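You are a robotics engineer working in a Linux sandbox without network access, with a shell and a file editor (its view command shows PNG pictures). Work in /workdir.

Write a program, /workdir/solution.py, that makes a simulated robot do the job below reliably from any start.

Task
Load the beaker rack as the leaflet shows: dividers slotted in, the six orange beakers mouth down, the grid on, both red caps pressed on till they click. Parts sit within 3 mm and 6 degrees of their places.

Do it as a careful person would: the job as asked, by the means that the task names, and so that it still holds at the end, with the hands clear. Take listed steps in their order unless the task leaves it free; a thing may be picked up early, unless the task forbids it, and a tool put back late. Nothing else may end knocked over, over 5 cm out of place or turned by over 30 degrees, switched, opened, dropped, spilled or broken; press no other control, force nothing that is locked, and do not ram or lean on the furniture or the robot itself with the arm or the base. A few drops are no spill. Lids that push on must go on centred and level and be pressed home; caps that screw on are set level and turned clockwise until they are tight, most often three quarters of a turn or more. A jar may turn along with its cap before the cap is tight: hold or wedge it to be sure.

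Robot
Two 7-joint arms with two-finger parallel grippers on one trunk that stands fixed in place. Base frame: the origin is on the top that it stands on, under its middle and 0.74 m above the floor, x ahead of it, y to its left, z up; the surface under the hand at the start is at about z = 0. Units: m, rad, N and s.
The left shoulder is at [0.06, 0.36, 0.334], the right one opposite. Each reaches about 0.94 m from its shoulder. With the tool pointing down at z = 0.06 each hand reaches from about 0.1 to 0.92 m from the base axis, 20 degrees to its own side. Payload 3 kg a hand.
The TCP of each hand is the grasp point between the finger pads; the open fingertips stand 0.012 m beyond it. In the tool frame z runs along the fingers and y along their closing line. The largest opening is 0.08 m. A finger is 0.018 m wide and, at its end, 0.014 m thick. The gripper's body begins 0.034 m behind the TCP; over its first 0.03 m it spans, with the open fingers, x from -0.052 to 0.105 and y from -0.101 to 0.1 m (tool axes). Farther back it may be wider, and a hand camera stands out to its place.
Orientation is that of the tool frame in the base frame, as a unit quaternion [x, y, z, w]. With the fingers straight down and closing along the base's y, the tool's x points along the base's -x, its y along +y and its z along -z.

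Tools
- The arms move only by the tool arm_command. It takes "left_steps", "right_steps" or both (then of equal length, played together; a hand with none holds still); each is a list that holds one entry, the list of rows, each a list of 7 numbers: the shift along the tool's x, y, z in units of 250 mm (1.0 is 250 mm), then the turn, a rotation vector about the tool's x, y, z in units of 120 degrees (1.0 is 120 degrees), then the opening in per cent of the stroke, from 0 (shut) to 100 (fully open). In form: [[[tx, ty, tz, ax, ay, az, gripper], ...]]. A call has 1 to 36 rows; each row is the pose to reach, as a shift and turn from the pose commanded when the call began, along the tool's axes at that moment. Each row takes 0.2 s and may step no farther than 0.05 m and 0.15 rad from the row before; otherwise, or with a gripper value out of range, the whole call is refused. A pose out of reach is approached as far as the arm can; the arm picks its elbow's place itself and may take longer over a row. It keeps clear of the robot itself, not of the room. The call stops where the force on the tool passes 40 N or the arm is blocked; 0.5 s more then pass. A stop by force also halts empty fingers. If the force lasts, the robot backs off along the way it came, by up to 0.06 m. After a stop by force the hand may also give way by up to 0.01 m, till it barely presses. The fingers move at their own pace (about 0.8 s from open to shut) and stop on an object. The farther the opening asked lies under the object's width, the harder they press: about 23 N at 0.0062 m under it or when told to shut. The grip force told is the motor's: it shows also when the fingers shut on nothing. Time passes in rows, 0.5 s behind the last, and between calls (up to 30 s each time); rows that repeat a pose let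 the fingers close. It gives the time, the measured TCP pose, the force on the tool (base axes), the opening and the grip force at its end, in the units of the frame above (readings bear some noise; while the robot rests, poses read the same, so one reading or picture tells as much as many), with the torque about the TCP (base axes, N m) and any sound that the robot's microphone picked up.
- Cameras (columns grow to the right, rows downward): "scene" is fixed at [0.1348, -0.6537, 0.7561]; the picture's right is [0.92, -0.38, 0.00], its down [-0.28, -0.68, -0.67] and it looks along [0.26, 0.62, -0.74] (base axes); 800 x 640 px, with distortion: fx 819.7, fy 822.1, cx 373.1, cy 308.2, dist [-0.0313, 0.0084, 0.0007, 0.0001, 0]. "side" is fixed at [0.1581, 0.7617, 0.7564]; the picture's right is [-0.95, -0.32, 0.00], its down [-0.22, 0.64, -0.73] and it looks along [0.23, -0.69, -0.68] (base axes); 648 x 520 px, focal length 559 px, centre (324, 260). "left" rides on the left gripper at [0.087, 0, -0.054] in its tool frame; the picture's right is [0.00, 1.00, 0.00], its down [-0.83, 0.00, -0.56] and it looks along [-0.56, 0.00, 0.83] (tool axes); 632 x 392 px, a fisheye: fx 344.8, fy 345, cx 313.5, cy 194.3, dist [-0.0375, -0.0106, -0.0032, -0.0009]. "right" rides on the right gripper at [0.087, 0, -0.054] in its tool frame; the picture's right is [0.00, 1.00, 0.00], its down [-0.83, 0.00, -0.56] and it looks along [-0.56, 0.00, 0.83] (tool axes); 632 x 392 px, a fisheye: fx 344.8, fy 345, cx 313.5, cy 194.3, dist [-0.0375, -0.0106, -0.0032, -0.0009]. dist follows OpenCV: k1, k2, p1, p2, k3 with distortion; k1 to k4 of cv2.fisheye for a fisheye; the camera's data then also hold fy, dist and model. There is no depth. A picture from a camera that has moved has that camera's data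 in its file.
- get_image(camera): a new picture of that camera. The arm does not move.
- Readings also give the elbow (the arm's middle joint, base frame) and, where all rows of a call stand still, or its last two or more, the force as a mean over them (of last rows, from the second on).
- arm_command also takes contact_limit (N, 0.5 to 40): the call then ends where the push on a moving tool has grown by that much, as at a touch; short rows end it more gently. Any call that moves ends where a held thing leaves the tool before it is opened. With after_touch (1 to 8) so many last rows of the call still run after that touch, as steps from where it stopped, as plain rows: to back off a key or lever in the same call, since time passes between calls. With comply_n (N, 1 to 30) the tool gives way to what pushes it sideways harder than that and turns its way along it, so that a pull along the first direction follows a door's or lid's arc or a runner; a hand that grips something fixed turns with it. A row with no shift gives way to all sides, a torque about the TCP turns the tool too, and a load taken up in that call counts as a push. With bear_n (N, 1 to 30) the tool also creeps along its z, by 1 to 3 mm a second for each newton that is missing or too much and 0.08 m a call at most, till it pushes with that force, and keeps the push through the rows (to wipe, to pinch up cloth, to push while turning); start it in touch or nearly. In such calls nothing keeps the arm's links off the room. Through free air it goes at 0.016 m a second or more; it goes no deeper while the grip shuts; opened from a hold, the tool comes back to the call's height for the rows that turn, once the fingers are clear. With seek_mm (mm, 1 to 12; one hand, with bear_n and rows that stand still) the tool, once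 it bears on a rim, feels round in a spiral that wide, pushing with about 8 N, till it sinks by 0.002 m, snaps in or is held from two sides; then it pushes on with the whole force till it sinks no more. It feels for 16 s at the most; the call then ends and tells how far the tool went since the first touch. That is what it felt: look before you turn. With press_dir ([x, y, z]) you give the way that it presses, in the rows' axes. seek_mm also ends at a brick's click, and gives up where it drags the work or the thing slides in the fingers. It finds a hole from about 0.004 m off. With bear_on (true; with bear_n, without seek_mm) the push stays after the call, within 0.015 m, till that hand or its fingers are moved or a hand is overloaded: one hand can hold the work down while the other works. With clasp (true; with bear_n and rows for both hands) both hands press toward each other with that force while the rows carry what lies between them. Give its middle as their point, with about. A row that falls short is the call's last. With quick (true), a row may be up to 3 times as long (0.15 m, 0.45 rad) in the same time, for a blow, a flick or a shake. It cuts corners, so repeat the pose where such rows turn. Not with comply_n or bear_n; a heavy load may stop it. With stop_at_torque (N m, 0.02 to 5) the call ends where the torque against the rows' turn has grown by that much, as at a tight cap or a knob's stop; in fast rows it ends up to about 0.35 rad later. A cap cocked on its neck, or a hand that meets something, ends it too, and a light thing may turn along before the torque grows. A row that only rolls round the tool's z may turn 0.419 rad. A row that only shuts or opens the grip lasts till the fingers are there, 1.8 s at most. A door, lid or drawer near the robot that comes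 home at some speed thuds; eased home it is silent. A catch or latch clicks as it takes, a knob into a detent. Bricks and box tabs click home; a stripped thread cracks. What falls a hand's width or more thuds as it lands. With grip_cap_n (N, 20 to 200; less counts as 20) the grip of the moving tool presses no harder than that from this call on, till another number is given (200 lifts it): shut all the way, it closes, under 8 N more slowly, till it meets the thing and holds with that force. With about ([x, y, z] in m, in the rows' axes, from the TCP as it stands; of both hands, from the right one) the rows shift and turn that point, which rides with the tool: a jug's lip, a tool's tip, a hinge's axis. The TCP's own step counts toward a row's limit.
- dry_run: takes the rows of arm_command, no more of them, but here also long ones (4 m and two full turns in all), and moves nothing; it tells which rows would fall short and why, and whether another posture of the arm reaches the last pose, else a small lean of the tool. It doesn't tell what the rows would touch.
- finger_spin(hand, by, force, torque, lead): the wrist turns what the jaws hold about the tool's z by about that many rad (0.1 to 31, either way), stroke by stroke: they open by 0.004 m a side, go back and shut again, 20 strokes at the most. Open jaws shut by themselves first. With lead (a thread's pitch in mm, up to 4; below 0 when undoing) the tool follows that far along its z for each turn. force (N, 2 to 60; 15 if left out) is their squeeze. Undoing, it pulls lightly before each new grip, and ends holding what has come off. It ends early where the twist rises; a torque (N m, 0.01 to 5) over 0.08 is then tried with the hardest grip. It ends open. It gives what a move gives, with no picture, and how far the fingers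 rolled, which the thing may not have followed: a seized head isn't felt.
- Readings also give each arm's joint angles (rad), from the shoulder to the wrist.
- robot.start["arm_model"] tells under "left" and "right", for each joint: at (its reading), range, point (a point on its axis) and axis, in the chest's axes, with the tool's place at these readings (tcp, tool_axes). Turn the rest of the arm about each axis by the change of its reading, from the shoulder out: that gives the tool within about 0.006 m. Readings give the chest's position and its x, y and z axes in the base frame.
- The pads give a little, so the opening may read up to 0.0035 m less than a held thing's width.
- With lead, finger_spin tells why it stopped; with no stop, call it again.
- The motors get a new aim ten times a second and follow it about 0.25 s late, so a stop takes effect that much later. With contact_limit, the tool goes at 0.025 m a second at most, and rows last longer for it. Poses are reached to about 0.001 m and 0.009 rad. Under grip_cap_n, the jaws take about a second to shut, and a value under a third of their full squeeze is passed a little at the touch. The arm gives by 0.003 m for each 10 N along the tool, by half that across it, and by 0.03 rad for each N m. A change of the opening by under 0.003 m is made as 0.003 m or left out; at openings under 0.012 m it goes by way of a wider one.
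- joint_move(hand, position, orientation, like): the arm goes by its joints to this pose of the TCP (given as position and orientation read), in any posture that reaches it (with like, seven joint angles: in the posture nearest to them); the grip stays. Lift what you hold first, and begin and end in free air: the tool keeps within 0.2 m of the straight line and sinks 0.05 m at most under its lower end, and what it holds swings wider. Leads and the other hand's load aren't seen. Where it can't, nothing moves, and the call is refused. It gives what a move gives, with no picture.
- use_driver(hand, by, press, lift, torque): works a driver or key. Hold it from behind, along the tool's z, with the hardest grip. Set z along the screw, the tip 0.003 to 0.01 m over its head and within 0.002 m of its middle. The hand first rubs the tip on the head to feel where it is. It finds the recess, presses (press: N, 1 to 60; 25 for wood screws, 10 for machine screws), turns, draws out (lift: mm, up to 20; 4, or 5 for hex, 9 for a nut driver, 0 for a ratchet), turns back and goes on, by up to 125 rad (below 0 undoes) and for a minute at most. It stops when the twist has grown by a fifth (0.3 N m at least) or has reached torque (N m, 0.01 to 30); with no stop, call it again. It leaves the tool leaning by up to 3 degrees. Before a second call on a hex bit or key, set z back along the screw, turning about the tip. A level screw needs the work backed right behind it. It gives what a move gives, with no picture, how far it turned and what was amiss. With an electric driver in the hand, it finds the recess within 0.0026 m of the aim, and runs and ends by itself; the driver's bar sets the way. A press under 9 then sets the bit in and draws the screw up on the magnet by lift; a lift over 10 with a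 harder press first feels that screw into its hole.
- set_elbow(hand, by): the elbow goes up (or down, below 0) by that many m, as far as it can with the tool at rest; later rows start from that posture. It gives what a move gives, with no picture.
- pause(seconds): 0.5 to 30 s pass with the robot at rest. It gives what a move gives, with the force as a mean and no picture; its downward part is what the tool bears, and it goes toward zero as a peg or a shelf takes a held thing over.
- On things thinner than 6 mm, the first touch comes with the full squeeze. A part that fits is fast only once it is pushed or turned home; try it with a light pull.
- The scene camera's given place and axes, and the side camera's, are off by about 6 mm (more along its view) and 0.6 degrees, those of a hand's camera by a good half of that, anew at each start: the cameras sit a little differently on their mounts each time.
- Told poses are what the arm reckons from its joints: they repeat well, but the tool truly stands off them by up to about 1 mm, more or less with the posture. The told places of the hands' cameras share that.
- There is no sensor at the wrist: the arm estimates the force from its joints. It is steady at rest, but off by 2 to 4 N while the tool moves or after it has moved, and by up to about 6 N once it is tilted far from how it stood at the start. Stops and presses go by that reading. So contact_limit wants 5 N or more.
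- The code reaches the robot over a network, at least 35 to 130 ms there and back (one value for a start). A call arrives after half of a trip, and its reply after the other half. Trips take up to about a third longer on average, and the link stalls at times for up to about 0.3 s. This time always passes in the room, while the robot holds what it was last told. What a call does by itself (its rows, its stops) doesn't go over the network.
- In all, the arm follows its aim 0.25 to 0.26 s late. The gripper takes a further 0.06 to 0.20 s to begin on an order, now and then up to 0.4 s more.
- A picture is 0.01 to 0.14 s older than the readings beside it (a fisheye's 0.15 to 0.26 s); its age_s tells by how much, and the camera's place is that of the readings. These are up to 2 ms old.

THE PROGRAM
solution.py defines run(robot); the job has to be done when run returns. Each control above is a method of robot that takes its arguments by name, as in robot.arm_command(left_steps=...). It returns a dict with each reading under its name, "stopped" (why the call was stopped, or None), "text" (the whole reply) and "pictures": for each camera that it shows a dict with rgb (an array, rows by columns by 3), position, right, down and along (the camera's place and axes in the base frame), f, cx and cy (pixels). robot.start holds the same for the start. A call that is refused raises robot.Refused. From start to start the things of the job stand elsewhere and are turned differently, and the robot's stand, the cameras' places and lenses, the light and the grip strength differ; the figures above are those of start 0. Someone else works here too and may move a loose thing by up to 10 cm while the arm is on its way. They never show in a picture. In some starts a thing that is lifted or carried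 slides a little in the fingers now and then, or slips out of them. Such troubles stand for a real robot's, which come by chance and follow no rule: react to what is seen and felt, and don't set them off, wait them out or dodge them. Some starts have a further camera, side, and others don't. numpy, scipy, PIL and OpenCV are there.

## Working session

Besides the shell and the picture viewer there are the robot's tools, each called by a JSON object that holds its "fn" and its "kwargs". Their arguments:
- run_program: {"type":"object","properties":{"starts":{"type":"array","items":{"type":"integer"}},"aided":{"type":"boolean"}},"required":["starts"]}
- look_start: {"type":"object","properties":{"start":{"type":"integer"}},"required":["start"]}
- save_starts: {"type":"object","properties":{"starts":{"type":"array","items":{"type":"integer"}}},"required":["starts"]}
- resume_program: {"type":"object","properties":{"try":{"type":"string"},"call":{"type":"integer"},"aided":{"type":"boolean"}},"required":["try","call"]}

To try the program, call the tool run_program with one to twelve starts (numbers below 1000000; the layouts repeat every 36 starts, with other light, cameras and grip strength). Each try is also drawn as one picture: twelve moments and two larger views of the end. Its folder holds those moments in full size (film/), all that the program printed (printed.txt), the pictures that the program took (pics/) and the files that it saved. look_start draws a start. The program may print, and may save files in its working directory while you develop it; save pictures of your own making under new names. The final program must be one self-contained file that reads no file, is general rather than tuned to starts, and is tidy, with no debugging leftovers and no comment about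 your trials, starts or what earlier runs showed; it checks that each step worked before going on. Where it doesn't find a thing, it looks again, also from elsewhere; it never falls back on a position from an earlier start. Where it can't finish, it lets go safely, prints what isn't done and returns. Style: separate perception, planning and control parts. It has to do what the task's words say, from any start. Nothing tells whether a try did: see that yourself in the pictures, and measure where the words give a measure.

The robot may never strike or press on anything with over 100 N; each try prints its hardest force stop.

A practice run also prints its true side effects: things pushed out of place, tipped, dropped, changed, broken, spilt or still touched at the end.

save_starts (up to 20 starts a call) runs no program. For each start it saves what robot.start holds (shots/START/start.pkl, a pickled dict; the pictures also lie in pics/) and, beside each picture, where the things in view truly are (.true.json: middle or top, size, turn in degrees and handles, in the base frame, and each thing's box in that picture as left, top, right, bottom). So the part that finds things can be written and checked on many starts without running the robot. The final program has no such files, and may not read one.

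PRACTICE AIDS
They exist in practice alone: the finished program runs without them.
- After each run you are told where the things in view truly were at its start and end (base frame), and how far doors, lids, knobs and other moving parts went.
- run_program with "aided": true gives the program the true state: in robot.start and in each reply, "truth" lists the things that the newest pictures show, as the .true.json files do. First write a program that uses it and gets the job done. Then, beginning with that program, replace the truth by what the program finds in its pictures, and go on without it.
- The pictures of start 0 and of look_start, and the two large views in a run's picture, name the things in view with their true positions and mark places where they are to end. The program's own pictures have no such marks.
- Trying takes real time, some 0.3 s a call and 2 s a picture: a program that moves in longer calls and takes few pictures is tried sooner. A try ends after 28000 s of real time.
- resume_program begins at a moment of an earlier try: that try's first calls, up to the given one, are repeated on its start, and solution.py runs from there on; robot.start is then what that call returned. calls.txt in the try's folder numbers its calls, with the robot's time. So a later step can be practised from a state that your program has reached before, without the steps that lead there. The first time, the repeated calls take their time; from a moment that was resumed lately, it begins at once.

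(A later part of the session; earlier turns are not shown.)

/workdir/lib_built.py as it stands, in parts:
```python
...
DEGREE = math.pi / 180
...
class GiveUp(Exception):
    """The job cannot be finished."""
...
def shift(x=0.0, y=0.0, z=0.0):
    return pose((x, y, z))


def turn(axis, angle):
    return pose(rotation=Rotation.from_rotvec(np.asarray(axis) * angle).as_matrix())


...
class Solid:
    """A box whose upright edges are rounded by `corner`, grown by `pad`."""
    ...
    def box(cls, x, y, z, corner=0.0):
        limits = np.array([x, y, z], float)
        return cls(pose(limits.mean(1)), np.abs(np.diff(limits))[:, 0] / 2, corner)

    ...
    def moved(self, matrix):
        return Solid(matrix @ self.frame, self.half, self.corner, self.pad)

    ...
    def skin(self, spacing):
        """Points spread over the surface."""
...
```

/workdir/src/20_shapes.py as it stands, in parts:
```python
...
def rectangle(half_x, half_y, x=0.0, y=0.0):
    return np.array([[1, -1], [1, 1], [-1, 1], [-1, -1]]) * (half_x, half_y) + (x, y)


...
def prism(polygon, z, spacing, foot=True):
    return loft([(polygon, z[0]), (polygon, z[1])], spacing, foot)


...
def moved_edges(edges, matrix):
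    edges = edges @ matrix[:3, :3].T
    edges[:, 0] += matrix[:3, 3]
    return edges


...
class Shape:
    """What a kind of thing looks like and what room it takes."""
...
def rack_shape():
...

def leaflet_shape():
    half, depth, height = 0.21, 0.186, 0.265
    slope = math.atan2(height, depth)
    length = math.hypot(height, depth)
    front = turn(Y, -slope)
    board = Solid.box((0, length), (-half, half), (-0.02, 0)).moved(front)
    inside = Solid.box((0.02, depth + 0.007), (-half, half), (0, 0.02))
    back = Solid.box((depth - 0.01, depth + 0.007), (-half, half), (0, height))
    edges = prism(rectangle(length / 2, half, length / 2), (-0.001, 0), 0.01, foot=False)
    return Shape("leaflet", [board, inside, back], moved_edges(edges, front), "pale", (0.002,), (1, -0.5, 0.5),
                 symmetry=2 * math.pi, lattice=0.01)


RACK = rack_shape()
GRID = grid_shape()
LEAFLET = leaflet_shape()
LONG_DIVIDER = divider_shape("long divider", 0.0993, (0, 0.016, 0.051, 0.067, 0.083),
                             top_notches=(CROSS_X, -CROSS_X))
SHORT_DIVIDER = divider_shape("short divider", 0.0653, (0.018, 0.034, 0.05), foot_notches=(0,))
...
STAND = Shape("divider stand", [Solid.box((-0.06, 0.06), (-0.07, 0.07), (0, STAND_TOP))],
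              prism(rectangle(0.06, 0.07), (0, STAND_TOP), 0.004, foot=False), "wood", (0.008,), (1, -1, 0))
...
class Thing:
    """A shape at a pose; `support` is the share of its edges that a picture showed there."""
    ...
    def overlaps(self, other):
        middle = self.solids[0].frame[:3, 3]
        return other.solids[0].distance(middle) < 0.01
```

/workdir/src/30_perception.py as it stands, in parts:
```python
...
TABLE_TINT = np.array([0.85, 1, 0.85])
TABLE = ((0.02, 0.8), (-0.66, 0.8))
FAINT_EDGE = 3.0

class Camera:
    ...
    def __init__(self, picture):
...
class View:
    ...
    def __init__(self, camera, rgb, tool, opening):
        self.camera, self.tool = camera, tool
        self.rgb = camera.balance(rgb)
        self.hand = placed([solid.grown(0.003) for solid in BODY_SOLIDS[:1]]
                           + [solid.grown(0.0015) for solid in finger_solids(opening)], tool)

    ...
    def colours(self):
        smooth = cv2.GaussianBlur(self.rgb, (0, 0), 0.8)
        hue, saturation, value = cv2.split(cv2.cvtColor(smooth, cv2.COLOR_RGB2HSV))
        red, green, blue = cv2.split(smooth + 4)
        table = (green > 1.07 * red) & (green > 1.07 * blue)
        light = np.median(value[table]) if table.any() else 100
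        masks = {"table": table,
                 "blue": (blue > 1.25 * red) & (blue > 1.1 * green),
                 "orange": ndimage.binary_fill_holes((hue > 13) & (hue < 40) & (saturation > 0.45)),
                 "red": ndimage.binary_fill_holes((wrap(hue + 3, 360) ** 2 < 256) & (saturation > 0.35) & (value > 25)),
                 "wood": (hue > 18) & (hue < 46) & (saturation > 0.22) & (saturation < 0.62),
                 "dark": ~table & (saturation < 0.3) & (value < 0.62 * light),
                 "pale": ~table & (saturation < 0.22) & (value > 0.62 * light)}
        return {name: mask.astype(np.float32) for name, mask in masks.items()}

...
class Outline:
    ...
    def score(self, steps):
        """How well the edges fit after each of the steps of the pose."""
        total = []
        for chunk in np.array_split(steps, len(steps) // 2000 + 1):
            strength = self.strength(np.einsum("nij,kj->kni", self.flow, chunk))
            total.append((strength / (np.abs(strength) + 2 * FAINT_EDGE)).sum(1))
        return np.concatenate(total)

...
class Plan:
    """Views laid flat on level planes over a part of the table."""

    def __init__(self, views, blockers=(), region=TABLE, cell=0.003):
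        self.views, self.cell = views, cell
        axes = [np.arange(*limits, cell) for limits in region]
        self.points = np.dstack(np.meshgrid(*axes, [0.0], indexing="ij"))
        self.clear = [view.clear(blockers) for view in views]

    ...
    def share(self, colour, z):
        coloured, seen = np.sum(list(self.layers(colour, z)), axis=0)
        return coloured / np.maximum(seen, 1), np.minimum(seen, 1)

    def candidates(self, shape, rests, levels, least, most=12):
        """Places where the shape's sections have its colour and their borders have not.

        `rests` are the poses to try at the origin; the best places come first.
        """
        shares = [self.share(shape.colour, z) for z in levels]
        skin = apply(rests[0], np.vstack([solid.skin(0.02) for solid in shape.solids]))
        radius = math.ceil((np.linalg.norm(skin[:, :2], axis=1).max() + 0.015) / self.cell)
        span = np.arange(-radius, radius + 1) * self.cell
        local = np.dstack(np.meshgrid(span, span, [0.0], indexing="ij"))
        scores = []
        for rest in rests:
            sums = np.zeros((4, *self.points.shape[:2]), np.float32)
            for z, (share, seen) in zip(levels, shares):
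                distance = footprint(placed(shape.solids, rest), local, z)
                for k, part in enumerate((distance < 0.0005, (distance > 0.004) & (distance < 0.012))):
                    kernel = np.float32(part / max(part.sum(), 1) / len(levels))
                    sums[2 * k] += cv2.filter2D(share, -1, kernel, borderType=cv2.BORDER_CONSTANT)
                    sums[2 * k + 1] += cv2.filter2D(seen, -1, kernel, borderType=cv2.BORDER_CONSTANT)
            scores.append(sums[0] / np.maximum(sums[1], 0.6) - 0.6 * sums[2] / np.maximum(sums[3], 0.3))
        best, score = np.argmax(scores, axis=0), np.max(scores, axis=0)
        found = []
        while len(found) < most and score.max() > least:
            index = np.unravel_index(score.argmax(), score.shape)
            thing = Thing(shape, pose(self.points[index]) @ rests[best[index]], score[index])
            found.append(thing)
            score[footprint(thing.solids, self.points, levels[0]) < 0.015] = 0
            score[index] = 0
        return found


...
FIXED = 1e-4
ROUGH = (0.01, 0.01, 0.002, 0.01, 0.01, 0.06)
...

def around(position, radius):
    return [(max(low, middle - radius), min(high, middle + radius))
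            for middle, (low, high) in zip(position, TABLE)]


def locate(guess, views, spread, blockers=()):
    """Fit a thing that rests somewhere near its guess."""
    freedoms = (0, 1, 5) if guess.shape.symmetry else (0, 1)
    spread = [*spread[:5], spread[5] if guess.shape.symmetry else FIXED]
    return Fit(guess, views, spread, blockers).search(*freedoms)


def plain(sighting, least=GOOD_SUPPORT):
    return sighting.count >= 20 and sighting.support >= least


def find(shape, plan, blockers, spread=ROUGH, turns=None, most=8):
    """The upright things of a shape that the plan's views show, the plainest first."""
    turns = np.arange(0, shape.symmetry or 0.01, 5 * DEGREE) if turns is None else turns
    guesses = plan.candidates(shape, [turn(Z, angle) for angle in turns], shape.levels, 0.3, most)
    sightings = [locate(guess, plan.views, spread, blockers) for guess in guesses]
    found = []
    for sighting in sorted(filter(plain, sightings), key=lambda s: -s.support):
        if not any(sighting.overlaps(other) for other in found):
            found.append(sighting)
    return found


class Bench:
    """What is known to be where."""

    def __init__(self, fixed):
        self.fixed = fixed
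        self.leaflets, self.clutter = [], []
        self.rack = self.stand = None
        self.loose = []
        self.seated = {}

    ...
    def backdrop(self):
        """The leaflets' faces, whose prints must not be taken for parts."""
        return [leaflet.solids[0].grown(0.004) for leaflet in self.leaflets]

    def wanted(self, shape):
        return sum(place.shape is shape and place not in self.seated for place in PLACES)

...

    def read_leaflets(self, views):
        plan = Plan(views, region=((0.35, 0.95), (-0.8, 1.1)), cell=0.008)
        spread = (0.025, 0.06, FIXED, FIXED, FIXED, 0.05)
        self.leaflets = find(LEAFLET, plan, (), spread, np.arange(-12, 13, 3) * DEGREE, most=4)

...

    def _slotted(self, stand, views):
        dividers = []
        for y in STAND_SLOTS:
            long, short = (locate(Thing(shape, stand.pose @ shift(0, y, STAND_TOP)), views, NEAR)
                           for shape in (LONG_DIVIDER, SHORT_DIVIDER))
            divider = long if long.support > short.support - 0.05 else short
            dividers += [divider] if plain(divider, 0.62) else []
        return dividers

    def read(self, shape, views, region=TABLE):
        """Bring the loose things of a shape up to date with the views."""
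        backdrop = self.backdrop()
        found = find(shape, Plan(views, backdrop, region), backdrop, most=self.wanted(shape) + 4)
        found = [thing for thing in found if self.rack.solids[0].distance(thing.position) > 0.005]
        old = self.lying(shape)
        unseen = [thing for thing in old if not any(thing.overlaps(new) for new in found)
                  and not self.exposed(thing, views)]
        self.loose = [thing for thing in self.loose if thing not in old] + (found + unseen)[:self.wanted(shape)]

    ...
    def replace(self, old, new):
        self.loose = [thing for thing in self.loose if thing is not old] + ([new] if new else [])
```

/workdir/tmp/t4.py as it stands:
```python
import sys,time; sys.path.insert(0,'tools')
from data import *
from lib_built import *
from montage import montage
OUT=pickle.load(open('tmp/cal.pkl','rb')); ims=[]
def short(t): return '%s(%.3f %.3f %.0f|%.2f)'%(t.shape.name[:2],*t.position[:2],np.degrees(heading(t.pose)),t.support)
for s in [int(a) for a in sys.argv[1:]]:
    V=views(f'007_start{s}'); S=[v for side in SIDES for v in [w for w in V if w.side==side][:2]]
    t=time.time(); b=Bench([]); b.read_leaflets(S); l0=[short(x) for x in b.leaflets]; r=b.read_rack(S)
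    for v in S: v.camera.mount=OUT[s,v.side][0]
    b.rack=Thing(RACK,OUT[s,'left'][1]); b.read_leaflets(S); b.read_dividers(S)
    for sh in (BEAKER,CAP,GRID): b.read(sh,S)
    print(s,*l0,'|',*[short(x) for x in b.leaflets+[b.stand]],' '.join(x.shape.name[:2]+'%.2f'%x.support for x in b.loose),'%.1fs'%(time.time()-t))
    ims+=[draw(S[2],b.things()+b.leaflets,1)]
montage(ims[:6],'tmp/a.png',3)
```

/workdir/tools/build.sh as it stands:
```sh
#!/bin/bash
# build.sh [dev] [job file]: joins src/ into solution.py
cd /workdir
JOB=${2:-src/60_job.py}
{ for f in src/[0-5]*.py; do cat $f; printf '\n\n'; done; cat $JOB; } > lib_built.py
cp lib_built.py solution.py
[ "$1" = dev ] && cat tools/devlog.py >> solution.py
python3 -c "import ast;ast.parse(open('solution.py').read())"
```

View /workdir/tmp/a.png

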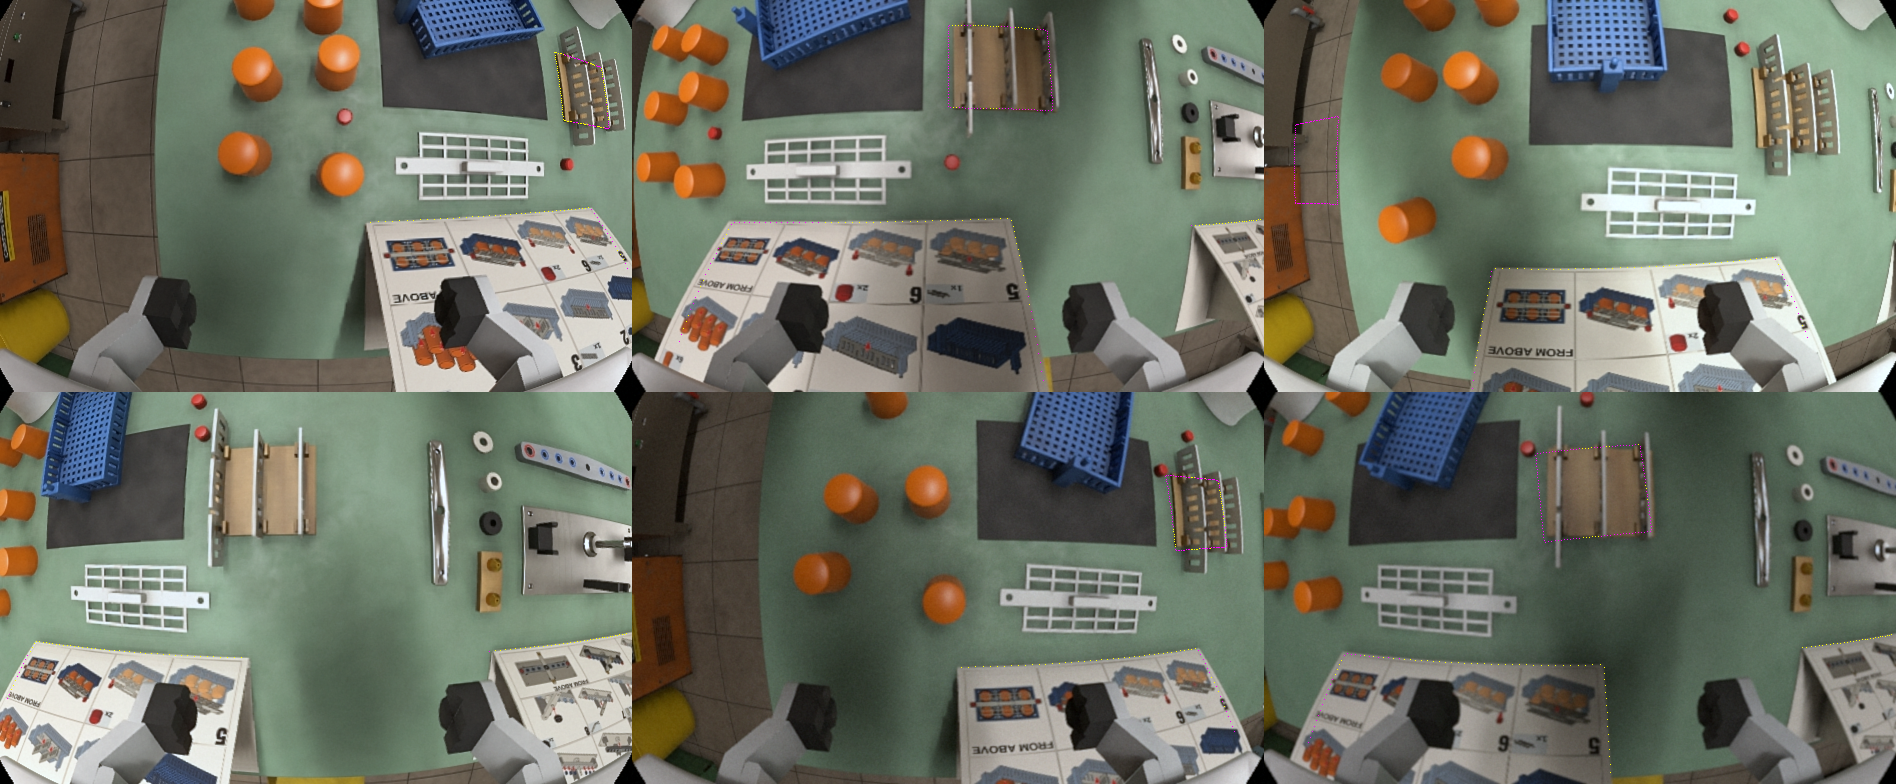

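```bash
cd /workdir && python3 - <<'E'
p='src/20_shapes.py'; s=open(p).read()
a=s.index('def leaflet_shape'); b=s.index('RACK = rack_shape()')
s=s[:a]+'''def leaflet_shape():
    half, depth, foot, height = 0.21, 0.184, 0.006, 0.265
    length = math.hypot(height - foot, depth)
    front = shift(z=foot) @ turn(Y, -math.atan2(height - foot, depth))
    board = Solid.box((0, length), (-half, half), (-0.02, 0)).moved(front)
    floor = Solid.box((-0.003, depth + 0.007), (-half, half), (0, foot))
    back = Solid.box((depth - 0.06, depth + 0.007), (-half, half), (0, 0.17))
    edges = prism(rectangle(length / 2, half, length / 2), (-0.001, 0), 0.01, foot=False)
    return Shape("leaflet", [board, floor, back], moved_edges(edges, front), "pale", (0.003,), (1, -0.5, 0.5),
                 symmetry=2 * math.pi, lattice=0.01)


'''+s[b:]
open(p,'w').write(s)

p='src/30_perception.py'; s=open(p).read()
s=s.replace('''    def __init__(self, views, blockers=(), region=TABLE, cell=0.003):
        self.views, self.cell = views, cell
        axes = [np.arange(*limits, cell) for limits in region]
        self.points = np.dstack(np.meshgrid(*axes, [0.0], indexing="ij"))
''','''    def __init__(self, views, outline, blockers=(), cell=0.003):
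        self.views, self.blockers, self.cell = views, blockers, cell
        axes = [np.arange(low, high, cell) for low, high in zip(outline.min(0), outline.max(0))]
        self.points = np.dstack(np.meshgrid(*axes, [0.0], indexing="ij"))
        corners = np.int32((outline - outline.min(0)) / cell)[:, ::-1]
        self.within = cv2.fillConvexPoly(np.zeros(self.points.shape[:2], np.uint8), corners, 1)
''')
s=s.replace('''        radius = math.ceil((np.linalg.norm(skin[:, :2], axis=1).max() + 0.015) / self.cell)
        span = np.arange(-radius, radius + 1) * self.cell
''','''        radius = np.linalg.norm(skin[:, :2], axis=1).max()
        span = np.arange(-(cells := math.ceil((radius + 0.015) / self.cell)), cells + 1) * self.cell
''')
s=s.replace("best, score = np.argmax(scores, axis=0), np.max(scores, axis=0)","best, score = np.argmax(scores, axis=0), np.max(scores, axis=0) * self.within")
s=s.replace("            score[index] = 0\n","            score[np.linalg.norm(self.points - self.points[index], axis=2) < 0.8 * radius] = 0\n")
s=s.replace("TABLE = ((0.02, 0.8), (-0.66, 0.8))\n","WORKSPACE = rectangle(0.45, 0.9, 0.45, 0.15)\n")
a=s.index('def around('); b=s.index('def locate(')
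s=s[:a]+s[b:]
a=s.index('def find(shape'); b=s.index('class Bench')
s=s[:a]+'''def turns(shape, step=5 * DEGREE):
    return [turn(Z, angle) for angle in np.arange(0, shape.symmetry or step, step)]


def find(shape, plan, most):
    """The upright things of a shape that the plan's views show, the plainest first."""
    guesses = plan.candidates(shape, turns(shape), shape.levels, 0.3, most)
    sightings = [locate(guess, plan.views, ROUGH, plan.blockers) for guess in guesses]
    found = []
    for sighting in sorted(filter(plain, sightings), key=lambda s: -s.support):
        if not any(sighting.overlaps(other) for other in found):
            found.append(sighting)
    return found


'''+s[b:]
s=s.replace("        self.fixed = fixed\n","        self.fixed = fixed\n        self.table = WORKSPACE\n")
a=s.index('    def read_leaflets'); b=s.index('    def _slotted')
s=s[:a]+'''    def plan(self, views, cell=0.003):
        return Plan(views, self.table, self.backdrop(), cell)

    def read_table(self, views):
        """Find the table's outline and the leaflets that stand on it."""
        plan = Plan(views, WORKSPACE, cell=0.008)
        labels, count = ndimage.label(ndimage.binary_opening(plan.share("table", 0)[0] > 0.6, iterations=2))
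        if not count:
            raise GiveUp("the table is not in sight")
        top = plan.points[labels == np.bincount(labels.flat)[1:].argmax() + 1]
        self.table = cv2.convexHull(np.float32(top[:, :2]))[:, 0]
        plan.within[plan.points[..., 0] < 0.35] = 0
        facing = [turn(Z, angle) for angle in np.arange(-12, 13, 3) * DEGREE]
        self.leaflets = []
        for guess in plan.candidates(LEAFLET, facing, LEAFLET.levels, 0.45, 4):
            leaflet = locate(guess, views, (0.03, 0.06, 0.003, FIXED, 0.02, 0.06))
            if plain(leaflet, 0.4) and not any(leaflet.overlaps(other) for other in self.leaflets):
                self.leaflets.append(leaflet)

    def guess_rack(self, views):
        guesses = self.plan(views, 0.005).candidates(RACK, turns(RACK), RACK.levels, 0.3, 1)
        return guesses[0] if guesses else None

    def read_dividers(self, views):
        best = []
        for guess in self.plan(views, 0.005).candidates(STAND, turns(STAND), STAND.levels, 0.25, 3):
            for quarter in (0, math.pi / 2):
                stand = locate(Thing(STAND, guess.pose @ turn(Z, quarter)), views, (0.02, 0.02, *ROUGH[2:5], 0.14))
                dividers = self._slotted(stand, views) if plain(stand, 0.4) else []
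                if len(dividers) > len(best):
                    self.stand, best = stand, dividers
        self.loose = [t for t in self.loose if t.shape not in (LONG_DIVIDER, SHORT_DIVIDER)] + best

'''+s[b:]
s=s.replace('''    def read(self, shape, views, region=TABLE):''','''    def read(self, shape, views):''')
s=s.replace('''        backdrop = self.backdrop()
        found = find(shape, Plan(views, backdrop, region), backdrop, most=self.wanted(shape) + 4)
''','''        found = find(shape, self.plan(views, 0.004 if shape.symmetry else 0.003), self.wanted(shape) + 3)
''')
open(p,'w').write(s)
E
tools/build.sh dev tmp/collect.py; sed -i 's/b.read_leaflets(S)/b.read_table(S)/g; s/b.read_rack/b.guess_rack/' tmp/t4.py; python3 tmp/t4.py 0 1 2 3 4 5 8 9 15 23 27 35 | sed 's/0\././g'
```

```text
0 le(.554 .005 3|.54) le(.554 .810 -0|.94) | le(.554 .818 0|1.00) le(.557 .010 2|.87) di(.335 .279 0|.73) lo.90 sh.85 sh.87 be.93 be.92 be.91 be.88 be.85 be.84 ca1.00 ca.70 gr.99 5.5s
1 le(.560 .623 -0|.72) le(.543 -.246 -3|.45) | le(.557 .626 -0|.80) le(.545 -.247 -3|.84) di(.334 .031 -0|.63) lo.86 sh.92 sh.84 be1.00 be1.00 be.99 be.99 be.97 be.87 ca1.00 ca1.00 gr.99 6.2s
2 le(.556 .761 0|1.00) le(.558 -.047 1|.99) | le(.555 .770 0|1.00) le(.558 -.046 1|.89) di(.335 .230 0|.67) lo.77 sh.90 sh.78 be.97 be.97 be.95 be.90 be.82 be.77 ca1.00 ca.98 gr1.00 6.8s
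3 le(.513 .810 -0|.96) le(.494 .076 1|.65) | le(.512 .818 -0|.96) le(.494 .077 1|.81) di(.286 .280 -0|.61) lo.83 sh.79 sh.88 ca1.00 4.3s
4 le(.552 .666 0|.97) le(.557 -.106 1|.86) le(.641 -.293 1|.56) | le(.555 .666 0|1.00) le(.559 -.104 1|.89) le(.643 -.293 1|.54) di(.334 .130 0|.66) lo.83 sh.86 sh.83 ca1.00 ca1.00 gr.55 5.0s
5 le(.555 .770 0|1.00) le(.617 -.021 -3|.46) | le(.558 .770 -0|1.00) le(.629 -.027 -3|.47) di(.335 .230 -0|.65) lo.79 sh.95 sh.81 ca1.00 ca1.00 5.1s
8 le(.556 .770 0|1.00) le(.567 .025 1|.89) | le(.558 .770 -0|1.00) le(.565 .024 0|.88) di(.335 .230 180|.68) sh.77 sh.92 lo.83 ca1.00 ca.97 gr.68 4.8s
9 le(.560 .777 -0|1.00) le(.551 -.031 -4|.76) | le(.557 .770 0|1.00) le(.553 -.028 -3|.90) di(.336 .230 0|.68) lo.82 sh.93 sh.84 be.99 be.97 be.97 be.96 be.95 be.91 ca1.00 ca1.00 gr1.00 6.1s
15 le(.559 .810 -0|.98) le(.540 -.017 0|.75) | le(.541 -.014 1|.85) le(.554 .818 0|1.00) di(.334 .280 0|.68) lo.83 sh.86 sh.88 be.92 be.90 be.88 be.77 be.74 be.68 ca1.00 ca1.00 gr1.00 4.6s
23 le(.560 .673 -0|1.00) le(.345 .799 -0|1.00) | le(.557 .666 -0|1.00) le(.552 -.240 0|.99) di(.335 .130 -0|.55) lo.82 sh.80 sh.89 be.96 ca1.00 ca1.00 gr1.00 3.9s
27 le(.557 .778 -0|1.00) le(.564 -.039 1|.70) | le(.556 .754 -0|.98) le(.563 -.044 1|.86) di(.334 .230 -180|.65) sh.80 sh.94 lo.76 be1.00 be1.00 be.99 be.98 be.98 be.94 ca1.00 ca.83 gr1.00 4.8s
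35 le(.555 .762 0|.98) le(.626 -.127 -2|.48) | le(.557 .770 0|1.00) le(.630 -.125 -2|.48) di(.335 .230 0|.67) lo.75 sh.89 sh.80 ca.96 ca.96 5.0s
```

```bash
cd /workdir && python3 - <<'E'
p='src/20_shapes.py'; s=open(p).read()
s=s.replace('moved_edges(edges, front), "pale"','moved_edges(edges, front), "covered"')
open(p,'w').write(s)
p='src/30_perception.py'; s=open(p).read()
s=s.replace('''masks = {"table": table,
''','''masks = {"table": table,
                 "covered": ~table,
''')
s=s.replace('''        labels, count = ndimage.label(ndimage.binary_opening(plan.share("table", 0)[0] > 0.6, iterations=2))
        if not count:
            raise GiveUp("the table is not in sight")
        top = plan.points[labels == np.bincount(labels.flat)[1:].argmax() + 1]
''','''        labels, _ = ndimage.label(ndimage.binary_opening(plan.share("table", 0)[0] > 0.6, iterations=2))
        top = plan.points[(labels > 0) & (np.bincount(labels.flat)[labels] * plan.cell ** 2 > 0.015)]
        if not len(top):
            raise GiveUp("the table is not in sight")
''')
s=s.replace("plan.within[plan.points[..., 0] < 0.35] = 0","plan.within[:] = np.abs(plan.points[..., 0] - (self.table[:, 0].max() - 0.2)) < 0.12")
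open(p,'w').write(s)
E
tools/build.sh dev tmp/collect.py; sed -i "s/print(s,\*l0,'|'/print(s,b.table.min(0).round(2),b.table.max(0).round(2),*l0,'|'/; s/b.leaflets+\[b.stand\]/b.leaflets/" tmp/t4.py; python3 tmp/t4.py 0 1 2 3 4 5 8 9 15 23 27 35 | sed 's/0\././g'
```

```text
0 [ .   -.42] [.75 .86] le(.554 .810 -0|.96) le(.554 .005 3|.54) | le(.554 .818 0|1.00) le(.557 .010 2|.87) lo.90 sh.85 sh.87 be.93 be.92 be.91 be.88 be.85 be.84 ca1.00 ca.70 gr.99 6.8s
1 [ .   -.68] [.75 .87] le(.560 .625 -0|.72) le(.543 -.246 -3|.45) | le(.557 .575 -0|.98) le(.545 -.247 -3|.84) le(.557 .808 -0|.69) lo.86 sh.92 sh.84 be1.00 be1.00 be.99 be.99 be.97 be.87 ca1.00 ca1.00 gr.99 7.1s
2 [ .   -.48] [.75 .86] le(.556 .761 0|1.00) le(.558 -.047 1|.99) | le(.555 .770 0|1.00) le(.558 -.046 1|.89) lo.77 sh.90 sh.78 be.97 be.97 be.95 be.90 be.82 be.77 ca1.00 ca.98 gr1.00 6.3s
3 [ .   -.42] [.7  .87] le(.513 .810 -0|.96) le(.494 .076 1|.65) | le(.512 .818 -0|.96) le(.494 .077 1|.80) lo.84 sh.79 sh.88 be.82 be.81 be.79 be.76 be.75 be.71 ca1.00 ca.89 gr.95 5.3s
4 [ .   -.58] [.75 .83] le(.552 .658 0|.97) le(.557 -.106 1|.86) | le(.555 .666 0|1.00) le(.559 -.104 1|.89) lo.83 sh.86 sh.83 be.98 be.97 be.91 be.90 be.90 be.85 ca1.00 ca1.00 gr1.00 5.8s
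5 [ .   -.48] [.75 .86] le(.555 .770 0|1.00) le(.549 -.018 -0|.55) | le(.558 .770 -0|1.00) le(.546 -.020 -2|.83) le(.420 -.629 0|.49) lo.79 sh.95 sh.81 be.99 be.98 be.98 be.98 be.97 be.93 ca1.00 ca1.00 gr1.00 5.8s
8 [ .   -.48] [.75 .85] le(.556 .770 0|1.00) le(.567 .025 1|.89) | le(.558 .770 -0|1.00) le(.565 .024 0|.88) lo.83 sh.92 sh.77 be.98 be.94 be.93 be.92 be.82 be.81 ca1.00 ca.97 gr1.00 6.1s
9 [ .   -.48] [.76 .85] le(.560 .777 -0|1.00) le(.551 -.031 -4|.76) | le(.557 .770 0|1.00) le(.553 -.028 -3|.90) lo.82 sh.93 sh.84 be.99 be.97 be.97 be.96 be.95 be.91 ca1.00 ca1.00 gr1.00 6.2s
15 [ .   -.42] [.74 .86] le(.559 .810 -0|.98) le(.540 -.017 0|.75) | le(.554 .818 0|1.00) le(.541 -.014 1|.85) lo.83 sh.86 sh.88 be.92 be.90 be.88 be.80 be.74 be.68 ca1.00 ca1.00 gr1.00 5.2s
23 [ .   -.57] [.75 .82] le(.560 .673 -0|1.00) le(.552 -.240 0|.93) | le(.557 .666 -0|1.00) le(.552 -.240 0|.99) sh.89 sh.80 lo.81 be1.00 be.97 be.96 be.93 be.93 be.82 ca1.00 ca1.00 gr1.00 6.1s
27 [ .   -.48] [.75 .83] le(.557 .778 -0|1.00) le(.564 -.039 1|.70) | le(.556 .754 -0|.98) le(.563 -.044 1|.84) le(.419 -.642 -0|.49) sh.80 sh.94 lo.76 be1.00 be1.00 be.99 be.98 be.98 be.94 ca1.00 ca.83 gr1.00 5.8s
35 [ .   -.48] [.75 .86] le(.555 .762 0|.98) le(.549 -.100 -2|.94) le(.420 -.686 -0|.50) | le(.557 .770 0|1.00) le(.552 -.098 -2|.91) lo.75 sh.89 sh.80 be.99 be.97 be.97 be.97 be.96 be.93 ca.96 ca.96 gr1.00 7.4s
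```

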